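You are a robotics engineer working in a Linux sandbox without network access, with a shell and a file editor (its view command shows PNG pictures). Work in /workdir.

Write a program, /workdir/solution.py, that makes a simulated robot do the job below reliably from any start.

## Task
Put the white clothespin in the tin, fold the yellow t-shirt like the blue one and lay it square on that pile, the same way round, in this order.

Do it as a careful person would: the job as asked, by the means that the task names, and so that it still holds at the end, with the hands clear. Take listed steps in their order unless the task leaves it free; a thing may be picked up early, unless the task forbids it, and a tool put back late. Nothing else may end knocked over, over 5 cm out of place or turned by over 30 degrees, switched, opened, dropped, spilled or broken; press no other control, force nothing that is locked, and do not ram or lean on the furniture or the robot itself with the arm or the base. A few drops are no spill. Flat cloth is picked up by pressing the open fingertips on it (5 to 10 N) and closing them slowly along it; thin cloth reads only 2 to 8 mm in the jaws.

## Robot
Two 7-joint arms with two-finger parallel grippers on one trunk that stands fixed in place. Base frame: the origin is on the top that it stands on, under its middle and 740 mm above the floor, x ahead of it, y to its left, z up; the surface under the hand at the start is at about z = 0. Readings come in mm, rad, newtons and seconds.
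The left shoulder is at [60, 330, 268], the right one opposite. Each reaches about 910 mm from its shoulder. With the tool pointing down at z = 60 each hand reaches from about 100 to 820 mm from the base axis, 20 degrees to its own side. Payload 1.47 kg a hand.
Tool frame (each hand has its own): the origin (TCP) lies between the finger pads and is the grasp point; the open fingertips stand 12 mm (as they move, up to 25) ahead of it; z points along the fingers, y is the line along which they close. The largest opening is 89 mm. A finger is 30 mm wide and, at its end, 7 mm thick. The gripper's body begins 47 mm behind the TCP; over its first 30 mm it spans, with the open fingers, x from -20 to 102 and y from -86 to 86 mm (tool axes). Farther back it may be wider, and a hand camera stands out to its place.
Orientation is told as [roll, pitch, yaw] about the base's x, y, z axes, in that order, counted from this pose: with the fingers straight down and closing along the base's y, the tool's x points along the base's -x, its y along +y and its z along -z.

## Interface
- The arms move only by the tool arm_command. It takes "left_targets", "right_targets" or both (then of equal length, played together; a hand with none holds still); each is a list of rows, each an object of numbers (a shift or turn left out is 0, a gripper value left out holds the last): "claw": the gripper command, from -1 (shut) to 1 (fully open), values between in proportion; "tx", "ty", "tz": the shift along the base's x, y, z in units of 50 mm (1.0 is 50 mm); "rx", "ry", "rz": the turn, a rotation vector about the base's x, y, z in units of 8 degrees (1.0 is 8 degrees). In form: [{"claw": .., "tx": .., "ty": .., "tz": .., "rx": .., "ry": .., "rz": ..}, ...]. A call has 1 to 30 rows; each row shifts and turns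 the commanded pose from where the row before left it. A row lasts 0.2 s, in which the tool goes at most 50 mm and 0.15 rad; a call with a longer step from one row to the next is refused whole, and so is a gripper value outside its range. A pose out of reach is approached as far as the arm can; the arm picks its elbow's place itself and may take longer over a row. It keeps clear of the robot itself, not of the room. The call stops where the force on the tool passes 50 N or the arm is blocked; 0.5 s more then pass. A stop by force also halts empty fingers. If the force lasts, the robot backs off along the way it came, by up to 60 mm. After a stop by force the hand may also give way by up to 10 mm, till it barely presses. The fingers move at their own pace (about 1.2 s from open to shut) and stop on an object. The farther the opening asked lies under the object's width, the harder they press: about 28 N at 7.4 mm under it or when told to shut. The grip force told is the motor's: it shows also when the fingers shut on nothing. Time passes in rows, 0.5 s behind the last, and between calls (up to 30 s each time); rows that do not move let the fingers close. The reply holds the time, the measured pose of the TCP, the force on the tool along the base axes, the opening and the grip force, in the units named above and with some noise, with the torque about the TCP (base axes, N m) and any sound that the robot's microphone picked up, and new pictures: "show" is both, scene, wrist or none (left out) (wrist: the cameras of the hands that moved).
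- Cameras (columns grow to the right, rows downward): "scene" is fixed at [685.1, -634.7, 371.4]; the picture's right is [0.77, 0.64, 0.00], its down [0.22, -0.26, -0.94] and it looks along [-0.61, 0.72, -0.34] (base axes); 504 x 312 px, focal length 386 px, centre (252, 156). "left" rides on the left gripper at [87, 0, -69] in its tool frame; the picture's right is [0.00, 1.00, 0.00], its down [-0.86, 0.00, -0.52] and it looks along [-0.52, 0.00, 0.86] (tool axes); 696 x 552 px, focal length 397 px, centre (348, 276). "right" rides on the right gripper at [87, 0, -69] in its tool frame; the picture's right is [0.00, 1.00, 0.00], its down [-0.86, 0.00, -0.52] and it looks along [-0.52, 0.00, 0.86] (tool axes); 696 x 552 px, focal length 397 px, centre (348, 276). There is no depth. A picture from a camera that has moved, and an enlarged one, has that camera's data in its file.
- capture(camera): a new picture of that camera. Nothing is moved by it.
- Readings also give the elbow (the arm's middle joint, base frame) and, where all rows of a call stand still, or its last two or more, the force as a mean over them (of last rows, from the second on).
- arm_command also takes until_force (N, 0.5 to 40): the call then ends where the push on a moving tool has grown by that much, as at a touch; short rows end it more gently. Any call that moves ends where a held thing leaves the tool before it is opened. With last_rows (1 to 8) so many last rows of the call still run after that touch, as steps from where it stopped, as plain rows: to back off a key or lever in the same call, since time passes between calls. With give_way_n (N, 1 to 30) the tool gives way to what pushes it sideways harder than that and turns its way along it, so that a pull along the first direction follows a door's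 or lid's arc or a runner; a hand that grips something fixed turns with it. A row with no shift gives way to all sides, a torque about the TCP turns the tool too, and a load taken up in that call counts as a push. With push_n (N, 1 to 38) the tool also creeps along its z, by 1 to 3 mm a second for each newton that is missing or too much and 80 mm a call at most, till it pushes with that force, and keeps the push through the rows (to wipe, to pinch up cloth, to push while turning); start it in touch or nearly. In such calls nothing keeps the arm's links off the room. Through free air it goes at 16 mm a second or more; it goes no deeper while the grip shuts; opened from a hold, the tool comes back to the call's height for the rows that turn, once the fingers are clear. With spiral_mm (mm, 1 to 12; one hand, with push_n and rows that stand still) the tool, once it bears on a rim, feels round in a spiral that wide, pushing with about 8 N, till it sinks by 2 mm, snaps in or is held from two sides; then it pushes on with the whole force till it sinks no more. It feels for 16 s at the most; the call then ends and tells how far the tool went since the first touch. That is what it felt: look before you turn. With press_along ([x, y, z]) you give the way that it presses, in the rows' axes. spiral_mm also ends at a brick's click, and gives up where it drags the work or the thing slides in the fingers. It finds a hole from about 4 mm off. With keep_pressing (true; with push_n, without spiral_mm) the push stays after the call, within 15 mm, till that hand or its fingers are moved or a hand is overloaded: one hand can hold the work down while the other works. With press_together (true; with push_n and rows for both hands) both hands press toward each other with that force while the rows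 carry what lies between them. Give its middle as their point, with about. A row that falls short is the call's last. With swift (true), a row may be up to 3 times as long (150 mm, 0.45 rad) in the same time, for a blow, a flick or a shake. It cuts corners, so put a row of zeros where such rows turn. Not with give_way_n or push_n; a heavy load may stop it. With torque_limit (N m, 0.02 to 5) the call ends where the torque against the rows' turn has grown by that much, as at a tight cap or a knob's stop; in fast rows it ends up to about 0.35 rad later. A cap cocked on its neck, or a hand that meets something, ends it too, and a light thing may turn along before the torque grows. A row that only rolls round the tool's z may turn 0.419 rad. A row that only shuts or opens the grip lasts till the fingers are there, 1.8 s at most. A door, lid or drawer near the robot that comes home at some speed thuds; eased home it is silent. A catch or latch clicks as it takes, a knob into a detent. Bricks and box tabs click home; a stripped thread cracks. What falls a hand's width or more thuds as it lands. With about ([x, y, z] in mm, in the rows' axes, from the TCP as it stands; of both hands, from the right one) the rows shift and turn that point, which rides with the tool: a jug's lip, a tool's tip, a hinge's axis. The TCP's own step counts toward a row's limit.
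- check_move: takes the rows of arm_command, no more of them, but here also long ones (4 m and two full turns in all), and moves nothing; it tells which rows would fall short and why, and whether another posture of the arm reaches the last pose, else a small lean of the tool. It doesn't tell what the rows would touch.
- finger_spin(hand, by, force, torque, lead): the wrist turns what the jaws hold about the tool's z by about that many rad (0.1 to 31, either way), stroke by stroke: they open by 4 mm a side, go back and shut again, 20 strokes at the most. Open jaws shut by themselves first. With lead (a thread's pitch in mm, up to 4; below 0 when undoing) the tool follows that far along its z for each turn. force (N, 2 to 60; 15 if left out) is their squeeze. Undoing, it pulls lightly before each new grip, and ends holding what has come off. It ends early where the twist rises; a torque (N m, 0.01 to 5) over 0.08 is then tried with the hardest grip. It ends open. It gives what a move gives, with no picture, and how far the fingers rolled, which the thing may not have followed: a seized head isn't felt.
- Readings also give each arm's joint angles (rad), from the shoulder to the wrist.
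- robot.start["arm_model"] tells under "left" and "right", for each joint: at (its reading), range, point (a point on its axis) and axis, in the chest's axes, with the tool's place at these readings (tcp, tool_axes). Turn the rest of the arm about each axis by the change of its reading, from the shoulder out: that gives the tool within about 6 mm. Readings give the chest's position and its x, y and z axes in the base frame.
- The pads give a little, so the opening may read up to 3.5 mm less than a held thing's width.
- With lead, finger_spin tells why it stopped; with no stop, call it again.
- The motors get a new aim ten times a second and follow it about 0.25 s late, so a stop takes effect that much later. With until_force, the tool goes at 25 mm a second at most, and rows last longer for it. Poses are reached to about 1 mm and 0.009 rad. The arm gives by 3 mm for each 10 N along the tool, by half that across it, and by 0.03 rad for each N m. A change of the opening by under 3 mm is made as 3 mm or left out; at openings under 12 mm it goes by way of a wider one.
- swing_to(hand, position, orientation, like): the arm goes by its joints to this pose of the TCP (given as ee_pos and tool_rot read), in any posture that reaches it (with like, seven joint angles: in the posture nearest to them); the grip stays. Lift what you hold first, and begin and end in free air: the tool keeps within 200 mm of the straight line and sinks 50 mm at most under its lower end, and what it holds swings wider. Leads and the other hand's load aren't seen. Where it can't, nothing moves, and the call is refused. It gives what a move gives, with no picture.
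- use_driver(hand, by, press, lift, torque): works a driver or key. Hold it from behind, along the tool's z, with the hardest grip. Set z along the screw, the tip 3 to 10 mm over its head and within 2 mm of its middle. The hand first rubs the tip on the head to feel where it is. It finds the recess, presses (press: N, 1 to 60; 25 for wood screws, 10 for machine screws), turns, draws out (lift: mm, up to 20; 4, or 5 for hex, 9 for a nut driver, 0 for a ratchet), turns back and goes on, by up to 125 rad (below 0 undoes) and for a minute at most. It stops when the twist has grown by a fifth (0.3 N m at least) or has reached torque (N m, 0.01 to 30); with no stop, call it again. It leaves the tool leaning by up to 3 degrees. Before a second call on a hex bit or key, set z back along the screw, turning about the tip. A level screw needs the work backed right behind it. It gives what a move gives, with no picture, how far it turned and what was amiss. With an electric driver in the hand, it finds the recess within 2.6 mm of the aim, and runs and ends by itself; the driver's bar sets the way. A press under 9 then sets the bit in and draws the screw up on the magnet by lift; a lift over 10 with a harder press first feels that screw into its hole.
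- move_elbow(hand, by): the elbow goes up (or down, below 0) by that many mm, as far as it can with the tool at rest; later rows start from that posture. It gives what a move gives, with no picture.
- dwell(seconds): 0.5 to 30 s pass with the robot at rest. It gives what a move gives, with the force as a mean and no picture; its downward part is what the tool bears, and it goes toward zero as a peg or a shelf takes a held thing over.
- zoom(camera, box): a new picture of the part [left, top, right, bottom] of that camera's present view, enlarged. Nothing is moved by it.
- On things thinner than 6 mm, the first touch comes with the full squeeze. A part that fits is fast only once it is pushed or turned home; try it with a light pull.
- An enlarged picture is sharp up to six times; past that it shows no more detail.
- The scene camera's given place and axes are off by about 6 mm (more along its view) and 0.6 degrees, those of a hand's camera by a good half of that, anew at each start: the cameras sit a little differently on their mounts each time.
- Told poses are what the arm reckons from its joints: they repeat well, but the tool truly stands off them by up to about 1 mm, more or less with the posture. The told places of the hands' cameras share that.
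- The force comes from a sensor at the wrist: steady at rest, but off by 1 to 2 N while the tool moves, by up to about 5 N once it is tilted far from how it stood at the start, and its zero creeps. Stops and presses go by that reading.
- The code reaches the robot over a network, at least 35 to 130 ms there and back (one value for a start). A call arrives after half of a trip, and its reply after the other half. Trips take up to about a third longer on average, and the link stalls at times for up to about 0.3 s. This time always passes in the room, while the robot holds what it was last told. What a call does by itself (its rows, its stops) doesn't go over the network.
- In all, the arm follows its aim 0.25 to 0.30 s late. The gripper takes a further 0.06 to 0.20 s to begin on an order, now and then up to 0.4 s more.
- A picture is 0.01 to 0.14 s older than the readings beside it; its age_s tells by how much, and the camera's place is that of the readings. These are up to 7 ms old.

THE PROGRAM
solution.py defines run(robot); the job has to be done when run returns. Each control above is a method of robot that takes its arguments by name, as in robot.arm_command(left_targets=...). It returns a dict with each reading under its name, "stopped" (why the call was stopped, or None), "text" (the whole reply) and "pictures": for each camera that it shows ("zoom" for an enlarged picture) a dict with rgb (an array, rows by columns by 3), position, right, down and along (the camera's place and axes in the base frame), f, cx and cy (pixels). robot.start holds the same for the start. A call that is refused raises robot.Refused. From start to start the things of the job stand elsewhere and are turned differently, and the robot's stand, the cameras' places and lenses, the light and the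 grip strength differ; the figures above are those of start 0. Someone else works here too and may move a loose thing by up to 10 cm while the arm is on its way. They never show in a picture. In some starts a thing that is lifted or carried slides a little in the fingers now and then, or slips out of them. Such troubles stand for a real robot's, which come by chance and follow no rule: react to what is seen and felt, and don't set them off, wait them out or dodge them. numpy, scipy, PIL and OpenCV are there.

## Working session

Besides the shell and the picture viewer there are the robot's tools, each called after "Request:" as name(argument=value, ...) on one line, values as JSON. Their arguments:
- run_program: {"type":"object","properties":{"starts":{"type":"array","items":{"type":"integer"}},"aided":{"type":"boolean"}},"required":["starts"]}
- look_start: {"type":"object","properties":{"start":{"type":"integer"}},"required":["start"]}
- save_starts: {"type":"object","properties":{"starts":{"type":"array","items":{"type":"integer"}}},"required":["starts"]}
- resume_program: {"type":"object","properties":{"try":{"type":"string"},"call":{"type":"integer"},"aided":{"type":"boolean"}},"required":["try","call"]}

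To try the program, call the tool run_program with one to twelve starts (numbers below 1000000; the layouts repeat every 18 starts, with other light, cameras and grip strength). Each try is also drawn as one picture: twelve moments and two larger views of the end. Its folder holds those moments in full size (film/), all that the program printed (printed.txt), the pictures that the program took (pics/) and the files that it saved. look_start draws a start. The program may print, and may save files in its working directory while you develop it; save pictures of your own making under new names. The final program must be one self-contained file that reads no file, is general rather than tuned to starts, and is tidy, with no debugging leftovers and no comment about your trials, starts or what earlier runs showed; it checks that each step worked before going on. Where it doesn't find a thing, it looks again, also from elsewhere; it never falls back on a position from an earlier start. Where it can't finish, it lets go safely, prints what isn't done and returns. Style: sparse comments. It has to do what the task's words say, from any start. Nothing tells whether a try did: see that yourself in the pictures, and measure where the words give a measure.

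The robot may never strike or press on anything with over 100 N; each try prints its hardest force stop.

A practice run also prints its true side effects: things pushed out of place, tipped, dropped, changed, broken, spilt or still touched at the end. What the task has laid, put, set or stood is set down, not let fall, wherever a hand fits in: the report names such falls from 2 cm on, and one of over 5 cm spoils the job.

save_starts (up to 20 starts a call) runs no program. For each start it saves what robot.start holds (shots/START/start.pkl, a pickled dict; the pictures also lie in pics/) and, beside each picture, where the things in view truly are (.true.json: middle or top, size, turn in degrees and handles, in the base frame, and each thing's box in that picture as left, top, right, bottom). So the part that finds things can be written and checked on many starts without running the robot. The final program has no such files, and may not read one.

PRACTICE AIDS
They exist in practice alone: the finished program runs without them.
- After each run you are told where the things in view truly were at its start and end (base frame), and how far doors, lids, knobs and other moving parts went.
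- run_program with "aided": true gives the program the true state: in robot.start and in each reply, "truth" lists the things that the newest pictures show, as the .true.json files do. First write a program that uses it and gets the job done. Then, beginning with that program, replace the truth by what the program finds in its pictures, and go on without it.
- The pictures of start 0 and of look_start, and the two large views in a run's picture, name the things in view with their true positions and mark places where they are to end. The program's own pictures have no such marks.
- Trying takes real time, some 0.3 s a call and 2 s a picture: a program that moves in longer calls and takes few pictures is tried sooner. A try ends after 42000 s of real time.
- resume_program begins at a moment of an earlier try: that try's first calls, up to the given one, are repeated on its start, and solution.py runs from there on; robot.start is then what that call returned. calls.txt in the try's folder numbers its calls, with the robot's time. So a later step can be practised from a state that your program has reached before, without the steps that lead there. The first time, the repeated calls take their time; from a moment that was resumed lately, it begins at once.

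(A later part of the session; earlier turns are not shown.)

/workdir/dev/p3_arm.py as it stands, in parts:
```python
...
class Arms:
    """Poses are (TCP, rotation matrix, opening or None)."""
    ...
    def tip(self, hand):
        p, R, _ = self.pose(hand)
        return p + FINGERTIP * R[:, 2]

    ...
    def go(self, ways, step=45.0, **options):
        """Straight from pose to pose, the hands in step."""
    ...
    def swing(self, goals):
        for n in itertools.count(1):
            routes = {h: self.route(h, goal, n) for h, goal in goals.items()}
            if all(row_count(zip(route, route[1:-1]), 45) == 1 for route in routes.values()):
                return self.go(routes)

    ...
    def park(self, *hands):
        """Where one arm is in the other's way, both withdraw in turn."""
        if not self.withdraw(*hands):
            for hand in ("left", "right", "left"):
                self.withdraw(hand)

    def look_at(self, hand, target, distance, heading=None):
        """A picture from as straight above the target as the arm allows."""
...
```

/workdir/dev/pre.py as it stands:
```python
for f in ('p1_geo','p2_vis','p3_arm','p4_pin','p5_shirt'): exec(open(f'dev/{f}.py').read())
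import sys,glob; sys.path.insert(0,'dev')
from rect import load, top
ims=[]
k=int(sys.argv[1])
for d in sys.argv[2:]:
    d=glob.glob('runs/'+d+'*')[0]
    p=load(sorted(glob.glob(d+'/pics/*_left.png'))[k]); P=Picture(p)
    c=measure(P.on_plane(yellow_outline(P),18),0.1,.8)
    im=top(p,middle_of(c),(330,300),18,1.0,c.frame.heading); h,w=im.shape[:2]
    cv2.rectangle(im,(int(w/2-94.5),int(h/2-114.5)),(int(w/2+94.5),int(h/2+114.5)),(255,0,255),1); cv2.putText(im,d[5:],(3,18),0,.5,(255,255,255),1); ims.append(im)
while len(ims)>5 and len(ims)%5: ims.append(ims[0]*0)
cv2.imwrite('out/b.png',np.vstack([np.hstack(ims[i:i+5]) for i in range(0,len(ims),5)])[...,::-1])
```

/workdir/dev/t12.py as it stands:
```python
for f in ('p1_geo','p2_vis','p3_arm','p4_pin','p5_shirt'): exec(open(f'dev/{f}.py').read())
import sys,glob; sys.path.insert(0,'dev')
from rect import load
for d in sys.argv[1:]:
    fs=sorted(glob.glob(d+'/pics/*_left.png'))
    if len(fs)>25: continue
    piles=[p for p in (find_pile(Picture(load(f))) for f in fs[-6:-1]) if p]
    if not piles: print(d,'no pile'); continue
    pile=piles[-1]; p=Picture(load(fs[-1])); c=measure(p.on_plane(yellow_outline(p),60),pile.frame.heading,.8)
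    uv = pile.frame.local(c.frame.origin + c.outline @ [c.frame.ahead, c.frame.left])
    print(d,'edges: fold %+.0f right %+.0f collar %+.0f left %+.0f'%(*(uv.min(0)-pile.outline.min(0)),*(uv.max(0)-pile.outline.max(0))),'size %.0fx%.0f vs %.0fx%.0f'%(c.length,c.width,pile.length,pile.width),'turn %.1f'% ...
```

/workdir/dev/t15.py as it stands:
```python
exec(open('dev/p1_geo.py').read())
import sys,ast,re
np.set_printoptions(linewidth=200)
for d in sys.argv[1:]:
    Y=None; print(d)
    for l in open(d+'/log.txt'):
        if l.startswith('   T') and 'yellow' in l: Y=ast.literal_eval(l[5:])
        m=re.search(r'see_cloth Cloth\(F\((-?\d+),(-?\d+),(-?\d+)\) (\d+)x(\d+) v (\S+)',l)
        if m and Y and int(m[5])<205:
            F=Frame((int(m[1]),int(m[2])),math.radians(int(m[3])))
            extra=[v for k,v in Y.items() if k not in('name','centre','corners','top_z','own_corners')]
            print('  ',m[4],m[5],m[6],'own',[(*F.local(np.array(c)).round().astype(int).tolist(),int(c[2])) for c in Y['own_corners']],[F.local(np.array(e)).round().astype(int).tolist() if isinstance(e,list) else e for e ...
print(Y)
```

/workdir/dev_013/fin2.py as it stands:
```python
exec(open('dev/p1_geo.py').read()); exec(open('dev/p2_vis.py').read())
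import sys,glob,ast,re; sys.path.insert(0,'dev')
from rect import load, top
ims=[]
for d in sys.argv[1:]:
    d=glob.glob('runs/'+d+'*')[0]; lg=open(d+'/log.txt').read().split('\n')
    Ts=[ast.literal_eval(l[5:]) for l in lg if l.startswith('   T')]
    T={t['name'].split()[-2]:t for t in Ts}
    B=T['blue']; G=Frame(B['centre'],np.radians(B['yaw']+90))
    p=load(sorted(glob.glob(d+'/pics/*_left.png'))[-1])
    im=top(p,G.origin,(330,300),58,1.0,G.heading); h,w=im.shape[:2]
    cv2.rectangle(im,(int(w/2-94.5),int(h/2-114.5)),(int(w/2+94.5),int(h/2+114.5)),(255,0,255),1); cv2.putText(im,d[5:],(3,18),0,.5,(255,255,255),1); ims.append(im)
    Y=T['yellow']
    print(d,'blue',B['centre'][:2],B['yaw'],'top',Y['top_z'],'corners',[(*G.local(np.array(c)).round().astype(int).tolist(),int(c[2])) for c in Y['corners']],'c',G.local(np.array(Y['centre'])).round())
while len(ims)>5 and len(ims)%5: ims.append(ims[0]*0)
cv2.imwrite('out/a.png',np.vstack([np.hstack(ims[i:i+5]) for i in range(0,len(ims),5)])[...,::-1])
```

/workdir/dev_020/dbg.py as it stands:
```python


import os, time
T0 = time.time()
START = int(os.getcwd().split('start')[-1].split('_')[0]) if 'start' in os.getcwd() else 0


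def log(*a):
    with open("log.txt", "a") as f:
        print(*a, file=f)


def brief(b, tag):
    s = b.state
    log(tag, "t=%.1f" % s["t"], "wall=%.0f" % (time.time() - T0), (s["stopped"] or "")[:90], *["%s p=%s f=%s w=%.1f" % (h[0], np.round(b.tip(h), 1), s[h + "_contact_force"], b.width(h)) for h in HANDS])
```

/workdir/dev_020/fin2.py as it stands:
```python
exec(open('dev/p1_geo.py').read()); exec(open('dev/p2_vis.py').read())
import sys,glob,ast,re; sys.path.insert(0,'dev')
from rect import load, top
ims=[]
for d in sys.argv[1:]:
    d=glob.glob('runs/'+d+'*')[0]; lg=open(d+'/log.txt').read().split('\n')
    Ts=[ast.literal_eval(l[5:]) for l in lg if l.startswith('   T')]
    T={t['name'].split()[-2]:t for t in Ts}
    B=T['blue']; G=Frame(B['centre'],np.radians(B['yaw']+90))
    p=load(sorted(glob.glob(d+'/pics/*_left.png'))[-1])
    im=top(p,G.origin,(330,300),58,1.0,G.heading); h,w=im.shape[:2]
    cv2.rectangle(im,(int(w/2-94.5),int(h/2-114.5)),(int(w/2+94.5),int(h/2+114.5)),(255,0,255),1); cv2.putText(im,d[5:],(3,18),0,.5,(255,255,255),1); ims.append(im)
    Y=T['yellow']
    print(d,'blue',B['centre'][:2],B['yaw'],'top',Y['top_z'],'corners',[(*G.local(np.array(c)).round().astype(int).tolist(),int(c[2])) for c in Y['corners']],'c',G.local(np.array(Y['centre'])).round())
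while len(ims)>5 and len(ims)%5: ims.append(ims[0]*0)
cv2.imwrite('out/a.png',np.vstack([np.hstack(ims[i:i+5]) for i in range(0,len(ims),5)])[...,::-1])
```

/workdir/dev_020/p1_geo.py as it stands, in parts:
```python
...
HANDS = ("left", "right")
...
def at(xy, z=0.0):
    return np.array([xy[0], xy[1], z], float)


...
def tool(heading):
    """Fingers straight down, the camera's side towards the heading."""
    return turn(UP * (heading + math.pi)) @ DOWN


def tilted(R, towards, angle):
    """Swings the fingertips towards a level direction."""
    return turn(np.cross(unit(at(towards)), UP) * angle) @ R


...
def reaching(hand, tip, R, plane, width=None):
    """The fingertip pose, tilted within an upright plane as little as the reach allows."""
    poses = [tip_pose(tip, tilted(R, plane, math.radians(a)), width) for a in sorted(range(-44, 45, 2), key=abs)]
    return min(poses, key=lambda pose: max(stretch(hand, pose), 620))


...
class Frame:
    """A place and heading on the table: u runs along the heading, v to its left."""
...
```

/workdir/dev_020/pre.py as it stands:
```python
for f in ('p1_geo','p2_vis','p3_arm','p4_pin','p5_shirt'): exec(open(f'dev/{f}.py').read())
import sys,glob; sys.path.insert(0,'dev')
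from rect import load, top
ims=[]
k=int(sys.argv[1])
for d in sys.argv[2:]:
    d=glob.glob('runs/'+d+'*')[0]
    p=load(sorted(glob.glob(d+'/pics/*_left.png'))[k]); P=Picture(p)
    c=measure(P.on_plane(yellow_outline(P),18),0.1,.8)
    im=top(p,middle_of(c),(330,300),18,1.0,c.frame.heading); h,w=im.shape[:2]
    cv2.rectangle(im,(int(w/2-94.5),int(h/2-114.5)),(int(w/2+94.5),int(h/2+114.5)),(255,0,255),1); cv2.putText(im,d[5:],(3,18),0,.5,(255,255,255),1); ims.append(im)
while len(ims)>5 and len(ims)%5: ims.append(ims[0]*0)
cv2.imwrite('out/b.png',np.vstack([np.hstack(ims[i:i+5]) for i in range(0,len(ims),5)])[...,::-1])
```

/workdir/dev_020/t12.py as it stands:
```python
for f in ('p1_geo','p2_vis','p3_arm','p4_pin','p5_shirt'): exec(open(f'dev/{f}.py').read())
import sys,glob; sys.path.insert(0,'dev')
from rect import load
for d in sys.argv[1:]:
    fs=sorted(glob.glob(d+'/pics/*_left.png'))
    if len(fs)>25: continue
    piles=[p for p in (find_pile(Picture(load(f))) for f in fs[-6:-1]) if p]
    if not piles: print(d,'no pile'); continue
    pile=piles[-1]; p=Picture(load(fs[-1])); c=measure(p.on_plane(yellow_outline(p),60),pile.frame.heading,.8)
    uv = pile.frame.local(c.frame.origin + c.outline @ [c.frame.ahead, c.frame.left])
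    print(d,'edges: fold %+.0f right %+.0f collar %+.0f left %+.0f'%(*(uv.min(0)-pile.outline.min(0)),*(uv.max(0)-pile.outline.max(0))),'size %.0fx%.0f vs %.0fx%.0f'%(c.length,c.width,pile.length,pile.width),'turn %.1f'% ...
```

```bash
cd /workdir; python3 dev/t12.py runs/023*; python3 dev/fin2.py $(for s in 108 110 111 112 113 115 117 119 122 124 125; do echo 023_start$s; done); python3 dev/pre.py -2 $(for s in 108 110 111 112 113 115 117 119 122 124 125; do echo 023_start$s; done); grep -c SHORT runs/023*/log.txt | tr '\n' ' '
```

```text
runs/023_start108 edges: fold -4 right -9 collar +8 left +10 size 228x190 vs 217x176 turn 1.0 fill 0.87
runs/023_start110 edges: fold -1 right -17 collar +8 left +13 size 226x203 vs 218x177 turn 2.4 fill 0.88
runs/023_start111 edges: fold -7 right -20 collar -0 left +15 size 229x201 vs 221x180 turn -2.4 fill 0.85
runs/023_start112 edges: fold -4 right -16 collar +6 left +6 size 226x186 vs 215x174 turn -1.7 fill 0.85
runs/023_start113 edges: fold -3 right -11 collar +4 left +18 size 223x188 vs 217x176 turn 0.9 fill 0.86
runs/023_start115 edges: fold -1 right -11 collar +5 left +11 size 223x192 vs 217x175 turn 0.5 fill 0.86
runs/023_start117 edges: fold -2 right -8 collar +13 left +18 size 230x195 vs 216x175 turn 1.9 fill 0.87
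runs/023_start119 edges: fold -4 right -16 collar +1 left +16 size 217x194 vs 213x172 turn -0.5 fill 0.86
runs/023_start122 edges: fold -3 right -10 collar +7 left +19 size 222x192 vs 213x173 turn 2.6 fill 0.85
runs/023_start124 edges: fold -8 right -23 collar +6 left +20 size 230x201 vs 217x176 turn -0.6 fill 0.83
runs/023_start125 edges: fold -6 right -13 collar +4 left +14 size 222x191 vs 213x173 turn 0.0 fill 0.88
runs/023_start108 blue [467.0, 366.0] -96.0 top 70.0 corners [(99, -87, 53), (82, 96, 57), (-112, 78, 49), (-108, -95, 56)] c [-12.  -2.]
runs/023_start110 blue [455.0, 664.0] -82.0 top 74.0 corners [(-101, -108, 53), (87, -110, 38), (81, 105, 46), (-107, 80, 54)] c [-8. -9.]
runs/023_start111 blue [448.0, 676.0] -89.0 top 71.0 corners [(-114, -76, 57), (78, -108, 47), (80, 104, 58), (-110, 87, 59)] c [-12.   3.]
runs/023_start112 blue [480.0, 376.0] -85.0 top 74.0 corners [(-108, -89, 56), (97, -89, 54), (85, 94, 54), (-109, 71, 57)] c [-11.  -2.]
runs/023_start113 blue [488.0, 653.0] -99.0 top 73.0 corners [(93, -92, 54), (86, 105, 63), (-110, 86, 53), (-109, -84, 54)] c [-10.   4.]
runs/023_start115 blue [406.0, 299.0] -75.0 top 70.0 corners [(-107, -88, 52), (90, -104, 48), (86, 99, 50), (-103, 76, 56)] c [-7. -1.]
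runs/023_start117 blue [521.0, 344.0] -75.0 top 72.0 corners [(-105, -96, 50), (105, -89, 53), (86, 102, 49), (-106, 80, 56)] c [-8. -5.]
runs/023_start119 blue [505.0, 672.0] -95.0 top 71.0 corners [(87, -108, 56), (78, 104, 42), (-103, 78, 60), (-111, -97, 53)] c [-7. -9.]
runs/023_start122 blue [488.0, 399.0] -93.0 top 72.0 corners [(93, -98, 57), (78, 105, 37), (-105, 82, 60), (-106, -91, 61)] c [-7.  3.]
runs/023_start124 blue [464.0, 473.0] -92.0 top 72.0 corners [(-111, -95, 50), (89, -118, 49), (77, 107, 47), (-108, 81, 52)] c [-9. -6.]
runs/023_start125 blue [494.0, 657.0] -94.0 top 71.0 corners [(83, -103, 42), (87, 105, 53), (-110, 86, 47), (-106, -86, 66)] c [-11.   5.]
runs/023_start108/log.txt:0 runs/023_start109/log.txt:4 runs/023_start110/log.txt:0 runs/023_start111/log.txt:0 runs/023_start112/log.txt:0 runs/023_start113/log.txt:1 runs/023_start115/log.txt:2 runs/023_start117/log.txt:0 runs/023_start119/log.txt:0 runs/023_start122/log.txt:2 runs/023_start124/log.txt:0 runs/023_start125/log.txt:0 
```

View /workdir/out/a.png

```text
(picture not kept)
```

```bash
cd /workdir; grep -v "^   T" runs/023_start109/log.txt | awk '/find_pile/{f=1} f' | cut -c1-330 | head -150
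```

```text
   find_pile Cloth(F(349,428,-11) 215x174 v -89..90)
   find_blue F(455,405,0)
56.7 w267   l [443, 480, 371] f=[0.7, 0.6, -1.1] w=88.7 r [443, -29, 371] f=[-0.2, 0.0, 0.4] w=88.7
   find_yellow F(354,143,0)
60.0 w283   r [350, -397, 305] f=[-0.2, -0.2, 0.3] w=88.7
63.2 w296   l [330, 143, 444] f=[0.9, 0.7, -1.8] w=88.7
64.9 w305   l [333, 21, 444] f=[1.1, 0.9, -1.4] w=88.7
   see_cloth Cloth(F(139,-21,7) 450x332 v -260..260)
69.3 w322   r [171, -96, 114] f=[-0.4, 0.0, 0.2] w=31.9 l [557, -56, 114] f=[-0.4, -0.2, 0.0] w=32.5
70.5 w340   r [170, -96, 5] f=[-0.3, 0.4, 0.1] w=31.9 l [558, -57, 4] f=[-0.1, -0.2, 0.0] w=32.5
71.7 w436 ['push_n']  r [171, -95, 2] f=[-1.8, -1.3, 8.4] w=32.5 l [558, -57, 2] f=[-1.7, 0.3, 6.8] w=32.5
78.7 w1260 ['push_n']  r [172, -94, 2] f=[0.9, -0.5, 7.2] w=4.0 l [559, -57, 2] f=[-1.0, 0.9, 6.6] w=4.4
   pinch .
82.9 w1640   r [170, -118, 7] f=[-0.1, 0.8, 2.0] w=4.0 l [562, -75, 5] f=[-1.8, 0.6, 3.7] w=4.4
84.1 w1687   r [170, -118, 6] f=[0.1, 0.0, 0.6] w=26.0 l [561, -76, 4] f=[-0.5, -0.9, 2.7] w=25.3
85.8 w1740   r [175, -151, 58] f=[-0.3, 0.1, 0.0] w=26.0 l [567, -109, 57] f=[-0.7, -0.1, -0.6] w=25.6
86.8 w1744   r [175, -151, 130] f=[-0.4, 0.1, -0.2] w=26.0
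90.6 w1756   r [350, -396, 305] f=[-0.3, 0.4, 0.0] w=88.3
91.6 w1760   l [566, -109, 129] f=[-0.7, 0.0, 0.0] w=25.6
95.7 w1774   l [333, 48, 427] f=[0.6, 1.0, -0.7] w=88.7
   see_cloth Cloth(F(137,-11,7) 448x248 v -128..218)
100.4 w1789   r [153, 26, 114] f=[-0.6, 0.3, 0.1] w=31.9 l [536, 88, 113] f=[-0.2, 0.0, 0.5] w=31.9
101.6 w1801   r [155, 26, 5] f=[0.0, -0.1, 0.0] w=31.9 l [538, 88, 4] f=[0.0, 0.0, 0.3] w=31.9
103.0 w1853 ['push_n']  r [155, 27, 2] f=[-0.9, -2.2, 9.6] w=32.9 l [539, 88, 2] f=[-1.4, 0.6, 7.5] w=31.9
109.6 w2202 ['push_n']  r [155, 27, 2] f=[-0.1, -2.1, 8.7] w=4.0 l [539, 87, 2] f=[0.3, -0.4, 6.6] w=4.4
   pinch .
112.9 w2482   r [151, 24, 7] f=[0.3, -0.2, 1.5] w=4.0 l [539, 89, 5] f=[-1.6, -0.8, 2.4] w=4.4
114.3 w2558   r [151, 24, 6] f=[-0.2, 0.2, 0.8] w=26.0 l [538, 90, 4] f=[-0.8, 0.3, 1.4] w=26.4
115.5 w2596   r [145, 60, 58] f=[-1.1, 0.2, 0.3] w=26.0 l [535, 123, 58] f=[-0.5, 0.5, 0.3] w=26.4
116.7 w2601   r [240, 60, 58] f=[-0.2, 0.2, 0.3] w=26.0
117.7 w2604   r [240, 60, 106] f=[-0.7, 0.4, -0.1] w=26.0
   SHORT None rip_force: 0.1 | right_joint angles: [0.389, 0.007, 0.749, 2.339, -0.007, 0.798, 1.002] | right_elbow: [83.9, -282.0, 560.8] | right hand out of reach, approached as far as the arm can: row 2 (row 2: the arm would meet the other arm; short by 24.0 mm and 0.0 rad) | right joints allow a turn about the tool's z of: [
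119.5 w2610   r [239, 60, 106] f=[-0.2, 0.1, 0.2] w=88.7
   SHORT None grip_force: 0.1 | right_joint angles: [0.391, 0.003, 0.749, 2.34, -0.005, 0.798, 1.0] | right_elbow: [82.9, -282.0, 560.9] | right hand out of reach, approached as far as the arm can: row 2 (row 2: the arm would meet the other arm; short by 45.0 mm and 0.017 rad) | right joints allow a turn about the tool's z of: [
120.5 w2614   l [535, 124, 130] f=[-0.4, 0.3, 0.0] w=26.4
124.3 w2627   l [349, 395, 305] f=[-0.2, 0.0, 0.3] w=88.3
125.1 w2630   r [240, 60, 130] f=[-0.3, 0.6, 0.0] w=88.7
129.0 w2641   r [350, -396, 306] f=[-0.3, 0.0, 0.2] w=88.7
132.6 w2654   l [339, -12, 427] f=[0.7, 0.5, -0.9] w=88.3
   see_cloth Cloth(F(141,-53,9) 445x165 v -87..90)
136.7 w2670   l [346, 36, 118] f=[-0.1, 0.3, 0.0] w=67.6 r [363, -74, 119] f=[-0.8, -0.4, 0.1] w=68.0
137.9 w2684   l [345, 35, 8] f=[0.0, 0.4, 0.3] w=67.6 r [361, -74, 8] f=[-0.6, -0.3, 0.2] w=68.0
139.1 w2746 ['push_n']  l [345, 35, 0] f=[-0.7, -0.2, 1.4] w=67.6 r [362, -74, 1] f=[-0.8, -0.1, 0.9] w=68.0
140.3 w2797 ['push_n']  l [346, 35, -1] f=[-1.7, 0.8, 6.0] w=68.4 r [362, -74, -1] f=[-1.4, -1.1, 6.0] w=68.4
144.1 w2943 ['push_n']  l [346, 35, 5] f=[-1.0, -0.7, 7.9] w=7.6 r [363, -73, 5] f=[-2.0, 0.2, 7.9] w=6.8
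   pinch .
145.1 w2982   l [345, 36, 14] f=[0.2, -1.6, 0.9] w=7.6 r [381, -73, 32] f=[-1.6, 1.2, -0.5] w=6.8
   SHORT None ] | right_wrist_torque: [0.05, -0.12, 0.03] | right_grip_width: 6.8 | right_grip_force: 19.1 | right_joint angles: [-0.08, 0.173, 0.744, 2.449, -0.223, 0.583, 2.26] | right_elbow: [150.9, -302.1, 550.0] | left joints allow a turn about the tool's z of: [0.698, -0.524] | right joints allow a turn about the tool's z 
145.9 w3011   l [342, 36, 14] f=[-0.2, -0.9, 0.3] w=7.6 r [365, -76, 26] f=[-0.6, 1.0, 0.1] w=6.8
   SHORT None ] | right_wrist_torque: [0.0, -0.1, 0.01] | right_grip_width: 6.8 | right_grip_force: 19.6 | right_joint angles: [-0.079, 0.138, 0.756, 2.512, -0.195, 0.538, 2.258] | right_elbow: [140.9, -300.2, 552.9] | left joints allow a turn about the tool's z of: [5.411, -0.175] | right joints allow a turn about the tool's z 
147.3 w3051   l [342, 36, 14] f=[-0.4, -0.1, 0.2] w=34.4 r [365, -76, 26] f=[-0.5, 0.0, 0.4] w=34.8
149.3 w3102   l [281, 27, 62] f=[0.0, 0.1, -0.3] w=34.4 r [298, -85, 63] f=[-0.4, 0.6, 0.4] w=34.8
150.5 w3108   r [298, -86, 130] f=[-0.7, 0.4, 0.0] w=34.8
154.7 w3117   r [350, -396, 305] f=[-0.1, 0.4, 0.1] w=88.3
155.7 w3120   l [281, 27, 130] f=[-0.4, -0.3, 0.2] w=34.4
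160.0 w3129   l [375, -17, 296] f=[0.5, 1.1, -1.5] w=88.7
161.5 w3135   l [306, -31, 296] f=[0.0, 0.3, -1.3] w=88.7
   see_cloth Cloth(F(175,-68,15) 350x161 v -100..93)
   overlap_error 497.1
165.1 w3144   l [422, 408, 283] f=[0.6, 0.7, -0.7] w=88.7
   find_pile Cloth(F(349,427,-11) 215x174 v -89..90)
   find_blue F(455,405,0)
168.7 w3152   l [311, -32, 260] f=[0.8, 0.9, -0.9] w=88.7
170.2 w3158   l [310, -33, 350] f=[0.8, 1.1, -1.6] w=88.7
   see_cloth Cloth(F(176,-68,15) 349x161 v -100..91)
173.1 w3166   l [330, 46, 123] f=[0.1, 0.1, 0.2] w=54.0
174.7 w3177   l [329, 46, 13] f=[0.0, 0.0, 0.9] w=54.0
175.9 w3211 ['push_n']  l [330, 45, 5] f=[0.0, -0.4, 1.0] w=54.0
177.1 w3247 ['push_n']  l [329, 45, 2] f=[-5.9, 4.6, 14.8] w=55.7
183.7 w3544 ['push_n']  l [336, 23, 4] f=[-1.0, 1.6, 8.9] w=6.8
   pinch .
185.5 w3617   l [329, 42, 114] f=[-0.3, 0.1, -0.3] w=4.8
188.9 w3722   l [446, 338, 115] f=[-0.4, -0.3, 0.0] w=4.8
191.3 w3804   l [468, 458, 61] f=[-0.4, -0.6, 0.4] w=4.8
192.9 w3857   l [473, 485, 62] f=[-0.1, -0.3, 0.5] w=69.5
193.9 w3877   l [473, 485, 112] f=[-0.8, 0.0, 0.8] w=69.5
195.5 w3883   l [441, 463, 97] f=[0.1, 0.1, 0.5] w=24.3
198.6 w3961 ['until_force'] stopped in row 11 (left hand): the force on the tool changed by as much as was a l [442, 462, 50] f=[-0.3, -0.4, 3.3] w=24.9
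199.8 w3986   l [440, 463, 97] f=[-0.3, 0.2, -0.1] w=24.3
200.8 w3989   l [495, 451, 97] f=[-0.2, -0.6, 0.6] w=24.3
203.6 w4035 ['until_force']  l [496, 453, 47] f=[-0.4, 0.1, 3.5] w=24.3
204.8 w4056   l [494, 452, 96] f=[0.4, 0.4, 0.3] w=24.3
205.6 w4059   l [494, 452, 130] f=[0.0, -0.2, 0.0] w=24.3
208.7 w4065   l [423, 398, 302] f=[0.3, 1.1, -0.7] w=88.7
210.2 w4071   l [401, 347, 301] f=[0.7, 0.7, -0.7] w=88.7
   see_cloth Cloth(F(334,299,31) 249x189 v -137..101)
   overlap_error 103.3
211.8 w4075   l [412, 347, 259] f=[0.3, 1.0, -1.1] w=88.7
   see_cloth Cloth(F(322,292,32) 278x211 v -153..115)
214.3 w4082   l [393, 446, 166] f=[0.0, -0.2, 0.3] w=53.6
215.5 w4088   l [394, 446, 55] f=[0.5, 0.2, 0.3] w=53.6
216.7 w4109 ['push_n']  l [395, 445, 44] f=[0.0, 0.7, 0.7] w=53.6
217.9 w4132 ['push_n']  l [395, 444, 40] f=[-1.4, 0.4, 4.4] w=54.0
220.1 w4189 ['push_n']  l [408, 426, 44] f=[-1.3, -1.5, 9.9] w=4.0
   pinch .
221.7 w4224   l [387, 453, 48] f=[0.0, 0.3, 0.0] w=69.9
222.7 w4229   l [387, 453, 103] f=[0.3, -0.2, 0.2] w=69.9
223.5 w4231   l [387, 453, 130] f=[0.7, 0.4, -0.4] w=69.9
225.8 w4236   l [412, 347, 258] f=[0.8, 1.1, -0.9] w=88.7
   see_cloth Cloth(F(326,285,29) 282x210 v -151..110)
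   overlap_error 123.2
227.1 w4240   l [421, 338, 259] f=[0.4, 1.1, -0.8] w=88.7
   see_cloth Cloth(F(326,285,29) 282x212 v -151..111)
229.6 w4246   l [406, 438, 166] f=[0.2, 0.2, 0.4] w=54.0
230.8 w4252   l [406, 437, 55] f=[0.5, 0.0, 0.2] w=54.0
232.0 w4271 ['push_n']  l [407, 435, 45] f=[0.2, 0.3, 0.4] w=54.0
233.2 w4294 ['push_n']  l [408, 435, 41] f=[0.5, 0.6, 3.7] w=54.0
235.7 w4366 ['push_n']  l [419, 416, 44] f=[-0.9, -0.9, 9.9] w=4.0
   pinch .
237.3 w4398   l [400, 445, 48] f=[0.0, 0.1, 0.2] w=69.9
238.3 w4405   l [400, 445, 103] f=[0.0, 0.1, 0.1] w=69.9
239.1 w4407   l [401, 444, 130] f=[-0.2, 0.1, 0.6] w=69.9
241.3 w4411   l [420, 337, 259] f=[0.6, 0.9, -1.2] w=88.7
   see_cloth Cloth(F(332,279,28) 284x211 v -152..111)
   overlap_error 127.2
242.7 w4415   l [427, 331, 259] f=[0.3, 0.7, -0.6] w=88.7
   see_cloth Cloth(F(332,279,29) 283x212 v -153..112)
245.2 w4421   l [414, 432, 165] f=[0.3, -0.3, -0.2] w=54.0
246.4 w4423   l [413, 430, 56] f=[-0.2, 0.3, 0.1] w=54.0
247.6 w4436 ['push_n']  l [415, 429, 44] f=[0.3, 0.4, 0.6] w=54.0
248.8 w4461 ['push_n']  l [415, 429, 41] f=[-1.5, 0.4, 3.7] w=54.3
251.2 w4521 ['push_n']  l [427, 410, 44] f=[-0.7, 0.1, 9.1] w=4.0
   pinch .
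252.8 w4551   l [408, 437, 48] f=[0.4, 0.0, 0.3] w=69.9
253.8 w4558   l [408, 438, 102] f=[-0.1, 0.0, 0.2] w=69.9
254.6 w4560   l [407, 438, 130] f=[0.1, 0.5, -0.2] w=69.9
256.9 w4565   l [426, 331, 259] f=[0.8, 1.0, -1.6] w=88.7
   see_cloth Cloth(F(334,274,28) 287x209 v -153..110)
   overlap_error 132.4
258.2 w4570   l [434, 324, 260] f=[0.3, 0.8, -1.0] w=88.7
   see_cloth Cloth(F(335,273,28) 287x211 v -153..111)
260.7 w4576   l [421, 425, 165] f=[0.1, 0.0, 0.4] w=54.0
262.1 w4580   l [420, 423, 55] f=[0.0, -0.2, 0.6] w=54.0
263.3 w4598 ['push_n']  l [421, 421, 44] f=[0.0, 0.2, 0.3] w=54.0
264.5 w4621 ['push_n']  l [422, 422, 40] f=[-1.0, 0.0, 4.0] w=54.0
266.7 w4679 ['push_n']  l [433, 402, 44] f=[-0.4, -0.5, 9.1] w=4.4
   pinch .
268.3 w4708   l [415, 430, 48] f=[-0.2, -0.5, 0.1] w=70.5
269.3 w4716   l [415, 431, 102] f=[0.1, 0.4, 0.1] w=69.9
270.1 w4717   l [416, 431, 131] f=[0.2, -0.2, 0.5] w=70.5
272.6 w4724   l [432, 323, 259] f=[0.5, 1.1, -1.0] w=88.7
   see_cloth Cloth(F(340,265,27) 289x210 v -157..109)
274.7 w4731   l [350, 396, 305] f=[-0.1, -0.1, -0.1] w=88.7 r [350, -395, 305] f=[-0.1, 0.2, 0.1] w=88.3
END
```

```bash
cd /workdir; grep SHORT runs/023_start109/log.txt | tail -2; grep -B3 -A3 SHORT runs/023_start113/log.txt | grep -v '^   T'; grep -n "14[3-7]\.[0-9] s" runs/023_start109/calls.txt | cut -c1-200; grep -h "push_n.* l .* r " runs/023*/log.txt | grep -E "w=[5-9]\.[0-9] r" | cut -c1-150; python3 dev/t16.py runs/023*; python3 dev/t15.py runs/023* | cut -c1-130
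```

```text
   SHORT None ] | right_wrist_torque: [0.05, -0.12, 0.03] | right_grip_width: 6.8 | right_grip_force: 19.1 | right_joint angles: [-0.08, 0.173, 0.744, 2.449, -0.223, 0.583, 2.26] | right_elbow: [150.9, -302.1, 550.0] | left joints allow a turn about the tool's z of: [0.698, -0.524] | right joints allow a turn about the tool's z of: [0.873, -5.934] | chest position: [0.0, -0.1, 268.1] | chest axes: [[1.0, 0.0, 0.0], [0.0, 1.0, 0.0], [0.0, 0.0, 1.0]] [[315.0, 32.0, 37.0], [333.0, -80.0, 37.0]]
   SHORT None ] | right_wrist_torque: [0.0, -0.1, 0.01] | right_grip_width: 6.8 | right_grip_force: 19.6 | right_joint angles: [-0.079, 0.138, 0.756, 2.512, -0.195, 0.538, 2.258] | right_elbow: [140.9, -300.2, 552.9] | left joints allow a turn about the tool's z of: [5.411, -0.175] | right joints allow a turn about the tool's z of: [0.873, -5.934] | chest position: [0.0, -0.1, 268.1] | chest axes: [[1.0, 0.0, 0.0], [0.0, 1.0, 0.0], [0.0, 0.0, 1.0]] [[315.0, 32.0, 41.0], [333.0, -80.0, 41.0]]
114.4 w1940   r [240, 216, 54] f=[0.1, -0.1, 0.4] w=26.5
115.6 w1944   r [242, 216, 131] f=[-0.2, -0.2, 0.6] w=26.5
117.7 w1950   r [264, 196, 136] f=[0.2, -0.5, 0.6] w=88.5
   SHORT None grip_force: 0.0 | right_joint angles: [0.761, 0.419, 0.51, 1.745, -0.225, 1.035, 1.22] | right_elbow: [158.9, -200.1, 516.9] | right hand out of reach, approached as far as the arm can: row 2 (row 2: the arm would meet the other arm; short by 14.0 mm and 0.0 rad) | right joints allow a turn about the tool's z of: [1.92, -1.222] | chest position: [0.1, -0.2, 268.0] | chest axes: [[1.0, 0.0, 0.0], [0.0, 1.0, 0.0], [0.0, 0.0, 1.0]] [[350.0, -396.0, 330.0]]
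118.8 w1954   l [592, 276, 131] f=[-0.1, -0.3, 0.0] w=25.5
122.4 w1966   l [351, 397, 305] f=[-0.1, -0.4, -0.1] w=88.8
127.3 w1982   r [351, -396, 306] f=[0.0, -0.2, 0.3] w=88.5
84:84 144.1 s arm_command
85:85 145.1 s arm_command
86:86 145.9 s arm_command
87:87 147.3 s arm_command
131.8 w2296 ['push_n']  l [388, 44, 5] f=[0.8, 0.7, 6.6] w=7.6 r [403, -69, 5] f=[0.7, 0.7, 7.0] w=7.9
144.1 w2943 ['push_n']  l [346, 35, 5] f=[-1.0, -0.7, 7.9] w=7.6 r [363, -73, 5] f=[-2.0, 0.2, 7.9] w=6.8
141.1 w2653 ['push_n']  l [408, 202, 6] f=[-0.1, 0.8, 7.0] w=8.0 r [423, 81, 5] f=[0.4, -0.4, 6.8] w=8.0
141.2 w2445 ['push_n']  l [412, 205, 5] f=[-1.9, 0.0, 7.8] w=7.6 r [423, 86, 6] f=[-1.5, 0.2, 9.0] w=6.8
132.4 w2261 ['push_n']  l [390, 39, 5] f=[-0.4, -0.9, 6.7] w=7.2 r [405, -70, 4] f=[-0.1, 0.2, 8.4] w=7.6
142.4 w2378 ['push_n']  l [404, 197, 5] f=[0.3, -0.7, 6.8] w=8.0 r [418, 84, 5] f=[0.0, -0.8, 7.8] w=8.5
151.8 w2941 ['push_n']  l [337, 42, 6] f=[-1.1, -1.4, 7.5] w=7.6 r [352, -70, 5] f=[0.5, -0.8, 6.9] w=7.6
132.2 w2466 ['push_n']  l [385, 43, 5] f=[0.6, -0.4, 7.1] w=7.9 r [403, -70, 6] f=[1.8, 0.9, 7.0] w=7.9
140.3 w2741 ['push_n']  l [410, 196, 5] f=[1.1, -0.1, 8.1] w=7.6 r [423, 81, 4] f=[0.3, 0.2, 6.6] w=7.6
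142.0 w2668 ['push_n']  l [342, 44, 5] f=[0.2, 0.1, 6.9] w=7.2 r [360, -68, 5] f=[0.4, 0.0, 6.8] w=8.1
139.7 w2630 ['push_n']  l [391, 66, 4] f=[-0.4, -0.6, 6.0] w=8.1 r [408, -45, 4] f=[0.1, -0.2, 8.0] w=6.8
140.0 w2473 ['push_n']  l [404, 198, 5] f=[0.2, -0.7, 7.0] w=8.0 r [414, 81, 4] f=[0.3, 0.2, 5.9] w=8.4
023_start108  first +1 d1 [84. 89. 95.] neck +1 | from neck: first 94 -> 90 second 89 | hem w 165 second 81 free slope -1.0
023_start110  first -1 d1 [85. 90. 94.] neck +0 | from neck: first 94 -> 99 second 89 | hem w 174 second 89 free slope -1.0
023_start111  first -1 d1 [89. 93. 96.] neck +4 | from neck: first 92 -> 94 second 96 | hem w 175 second 85 free slope -1.1
023_start112  first +1 d1 [80. 84. 85.] neck -0 | from neck: first 85 -> 83 second 90 | hem w 163 second 83 free slope -0.8
023_start113  first -1 d1 [77. 79. 85.] neck -2 | from neck: first 87 -> 91 second 88 | hem w 163 second 86 free slope -0.3
023_start115  first +1 d1 [77. 82. 84.] neck -1 | from neck: first 85 -> 85 second 89 | hem w 167 second 90 free slope -0.8
023_start117  first +1 d1 [82. 91. 93.] neck +2 | from neck: first 91 -> 93 second 89 | hem w 165 second 82 free slope -1.4
023_start119  first -1 d1 [79. 84. 88.] neck -3 | from neck: first 91 -> 96 second 82 | hem w 162 second 83 free slope -1.1
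023_start122  first -1 d1 [67. 78. 87.] neck -3 | from neck: first 90 -> 90 second 90 | hem w 158 second 92 free slope -1.8
023_start124  first -1 d1 [71. 81. 84.] neck -3 | from neck: first 87 -> 87 second 94 | hem w 158 second 87 free slope -1.9
023_start125  first -1 d1 [81. 86. 88.] neck +2 | from neck: first 86 -> 92 second 89 | hem w 163 second 82 free slope -0.6
1 [ 80.9  86.5  89.4   0.6  88.8  87.6  89.4 165.   84.   -1.    1. ] 
   [2.7 3.6 4.9 1.3 3.8 3.8 0.4 1.6 3.6 0.3 0. ]
-1 [ 78.4  84.6  88.7  -0.7  89.3  92.7  89.6 164.7  86.3  -1.1  -1. ] 
   [7.3 5.1 4.1 2.5 2.7 3.6 4.  6.5 3.1 0.5 0. ]
runs/023_start108
   446 170 -89..91) own [(5, 15, 2), (9, 0, 2), (351, -3, 5), (336, -45, 1)] [0.49, [428, -3]]
   233 181 -96..95) own [(207, 44, 9), (205, -35, 15), (144, 3, 10), (140, -43, 10)] [0.28, [214, -4]]
   231 179 -95..95) own [(206, 44, 9), (204, -34, 15), (143, 3, 10), (139, -43, 10)] [0.28, [213, -4]]
   226 188 -97..101) own [(199, 44, 47), (201, -28, 48), (138, 12, 50), (136, -39, 51)] [0.28, [210, 4]]
runs/023_start109
   445 165 -87..90) own [(3, 2, 5), (3, -7, 2), (341, 2, 10), (340, 49, 1)] [0.48, [426, 9]]
   350 161 -100..93) own [(-4, 4, 2), (4, -9, 2), (251, -4, 11), (255, 43, 1)] [0.39, [333, -5]]
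   349 161 -100..91) own [(-5, 4, 2), (3, -9, 2), (251, -4, 11), (254, 44, 1)] [0.39, [332, -5]]
   249 189 -137..101) own [(-10, 1, 5), (-18, -76, 2), (147, -87, 25), (137, -69, 43)] [0.36, [211, -79]]
runs/023_start110
   447 177 -93..95) own [(5, 22, 2), (6, -13, 1), (343, 56, 1), (346, -5, 5)] [0.52, [430, 5]]
   230 191 -100..102) own [(206, 40, 8), (191, -36, 17), (144, 44, 11), (145, -19, 9)] [0.28, [215, 3]]
   228 188 -99..101) own [(204, 41, 8), (189, -36, 17), (142, 44, 11), (143, -19, 9)] [0.28, [213, 4]]
   223 201 -102..105) own [(199, 59, 49), (195, -55, 50), (142, 34, 48), (139, -27, 50)] [0.3, [208, 11]]
runs/023_start111
   448 177 -94..92) own [(0, 21, 2), (2, -14, 1), (348, 17, 12), (332, 41, 6)] [0.51, [427, -2]]
   227 196 -105..103) own [(203, 39, 7), (204, -22, 9), (141, 20, 12), (131, 40, 10)] [0.29, [206, 7]]
   224 192 -104..102) own [(204, 36, 7), (204, -25, 9), (142, 17, 12), (132, 38, 10)] [0.29, [206, 4]]
   222 195 -106..106) own [(200, 45, 47), (202, -23, 49), (142, 20, 54), (129, 39, 51)] [0.28, [205, 9]]
runs/023_start112
   447 166 -88..88) own [(3, 16, 2), (10, 3, 2), (346, -41, 6), (341, -5, 13)] [0.48, [431, -1]]
   232 182 -96..96) own [(207, 22, 6), (199, -31, 18), (145, -30, 13), (133, 7, 20)] [0.27, [212, -4]]
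   229 179 -95..95) own [(206, 21, 6), (197, -32, 18), (144, -31, 13), (132, 6, 20)] [0.27, [211, -5]]
   227 187 -100..101) own [(199, 38, 48), (199, -22, 55), (143, -24, 55), (127, 14, 61)] [0.28, [207, 8]]
runs/023_start113
   440 170 -88..92) own [(6, 5, 2), (7, -11, 2), (355, 17, 11), (337, 27, 16)] [0.49, [425, 4]]
   226 188 -103..101) own [(200, 38, 7), (187, -14, 19), (153, 13, 14), (151, 27, 14)] [0.28, [209, -4]]
   224 185 -102..100) own [(199, 38, 7), (186, -14, 19), (152, 13, 14), (150, 27, 14)] [0.28, [208, -4]]
   221 186 -100..105) own [(196, 46, 48), (197, -15, 50), (150, 13, 55), (150, 26, 53)] [0.28, [208, 5]]
runs/023_start115
   446 169 -89..88) own [(0, 16, 2), (5, -5, 2), (348, -2, 5), (330, -51, 1)] [0.49, [429, 2]]
   228 183 -100..102) own [(208, 24, 7), (205, -26, 8), (142, 23, 13), (153, -38, 10)] [0.27, [211, -2]]
   226 181 -99..101) own [(207, 24, 7), (204, -26, 8), (141, 23, 13), (152, -38, 10)] [0.27, [210, -1]]
   222 190 -99..102) own [(199, 26, 48), (203, -33, 48), (139, 32, 54), (155, -31, 51)] [0.28, [206, 5]]
runs/023_start117
   447 173 -93..91) own [(12, 10, 2), (10, -21, 2), (336, -86, 1), (346, -46, 9)] [0.5, [434, -7]]
   232 193 -104..106) own [(199, 32, 13), (194, -43, 9), (149, -73, 10), (159, -25, 5)] [0.29, [219, -3]]
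   230 189 -102..105) own [(198, 33, 13), (193, -42, 9), (148, -72, 10), (158, -24, 5)] [0.29, [218, -2]]
   229 195 -102..103) own [(196, 33, 50), (192, -46, 49), (147, -77, 51), (158, -24, 46)] [0.3, [216, -1]]
runs/023_start119
   444 171 -89..91) own [(2, 20, 2), (5, -10, 2), (345, 66, 1), (343, 10, 5)] [0.5, [428, 11]]
   225 193 -104..110) own [(206, 32, 7), (205, -36, 7), (152, 33, 11), (160, 1, 9)] [0.28, [208, 3]]
   223 191 -103..109) own [(205, 32, 7), (204, -35, 7), (151, 33, 11), (159, 1, 9)] [0.28, [207, 3]]
   219 195 -103..108) own [(203, 41, 51), (201, -48, 48), (150, 20, 55), (159, -6, 46)] [0.29, [207, 9]]
runs/023_start122
   447 169 -92..91) own [(3, 14, 2), (9, 2, 2), (339, 33, 1), (342, -10, 5)] [0.49, [430, -4]]
   225 189 -103..103) own [(193, 26, 18), (195, -24, 16), (158, 39, 9), (161, -17, 12)] [0.28, [211, -8]]
   223 186 -103..102) own [(192, 26, 18), (194, -24, 16), (157, 39, 9), (160, -17, 12)] [0.28, [210, -8]]
   223 192 -105..104) own [(198, 34, 50), (200, -36, 49), (160, 37, 51), (160, -21, 52)] [0.29, [210, 1]]
runs/023_start124
   446 170 -90..92) own [(10, 5, 2), (15, 1, 2), (353, 57, 1), (349, -11, 5)] [0.49, [434, -7]]
   229 194 -108..107) own [(198, 33, 19), (198, -11, 13), (179, 31, 16), (163, -22, 13)] [0.29, [218, -2]]
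   227 191 -107..106) own [(196, 34, 19), (196, -10, 13), (177, 33, 16), (161, -21, 13)] [0.29, [217, 0]]
   228 199 -110..111) own [(200, 46, 55), (198, -30, 51), (179, 17, 47), (166, -22, 54)] [0.3, [217, 4]]
runs/023_start125
   444 174 -88..99) own [(9, 7, 2), (11, -7, 2), (345, 57, 4), (325, 88, 1)] [0.49, [431, 12]]
   226 189 -104..99) own [(200, 37, 7), (194, -13, 18), (156, 27, 12), (148, 55, 9)] [0.28, [213, 4]]
   225 187 -103..99) own [(198, 37, 7), (192, -12, 18), (154, 27, 12), (146, 55, 9)] [0.28, [211, 4]]
   223 192 -104..102) own [(198, 41, 48), (199, -18, 50), (157, 24, 49), (147, 57, 51)] [0.29, [212, 6]]
{'name': 'yellow t-shirt', 'centre': [483.0, 663.0, 53.0], 'corners': [[570.0, 548.0, 42.0], [588.0, 756.0, 53.0], [390.0, 750.0, 
```

View /workdir/out/b.png

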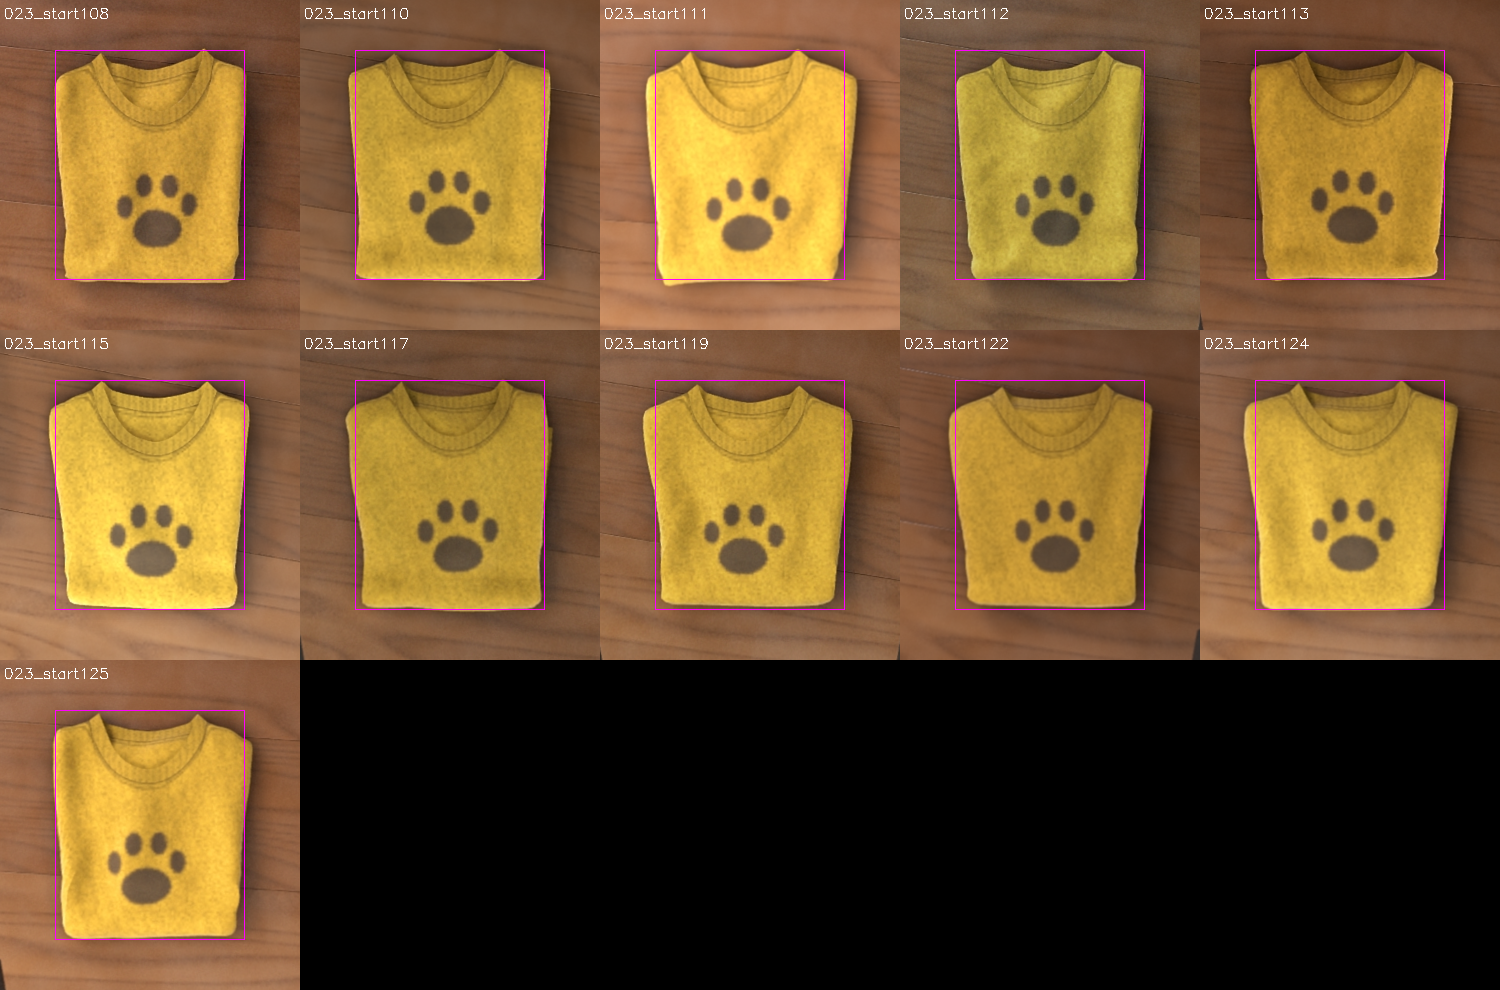

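```bash
cd /workdir; cat > dev/e12run.py <<'EOF'


def run(robot):
    import re
    arms = Arms(robot)
    def why(t): return ' || '.join(l for l in t.split('\n') if 'short' in l or 'blocked' in l)[:330]
    for mid, heading in (((354.5, -19), 9), ((330, -5), 4), ((415, 145), 8)):
        crease = Frame(mid, math.radians(heading)); u = 215
        for lean in (0, 0.05, 0.1):
            arms.park(*HANDS)
            arms.look_at('left', at(mid, 5), 540, crease.heading)
            sides = {"left": 1, "right": -1}
            rot = {h: tilted(tool(crease.heading + s * math.pi / 2), -s * crease.left, lean) for h, s in sides.items()}
            def pose(h, apart, way, z, w=7): return reaching(h, at(crease(way, sides[h] * apart / 2), z), rot[h], crease.ahead, w)
            arms.swing({h: pose(h, 125, 0, 118, 68) for h in HANDS})
            for apart in (114, 110, 106, 100, 92):
                ok = arms.go({h: [pose(h, apart, 0, 20)] for h in HANDS})
                log(mid, 'lean', lean, 'apart', apart, 'arrive', ok, np.linalg.norm(arms.tip('left') - arms.tip('right')).round(1), why(arms.state['text']))
                ok = arms.go({h: [pose(h, apart, w, z) for w, z in ((100, 111), (201, 202), (85, 107), (-30, 20), (-65, 62))] for h in HANDS}, step=32)
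                log('      fold', ok, why(arms.state['text']), '' if ok else [arms.tip(h).round().tolist() for h in HANDS], '' if ok else arms.state['left_joint angles'])
                if not ok:
                    arms.go({h: [pose(h, 150, 0, 60)] for h in HANDS})
                    if apart < 107: break
    log('END')
EOF
cat dev/p1_geo.py dev/p2_vis.py dev/p3_arm.py dev/p4_pin.py dev/p5_shirt.py dev/dbg.py dev/e12run.py > solution.py; python3 -c "import solution"
```

```text
(no output)
```

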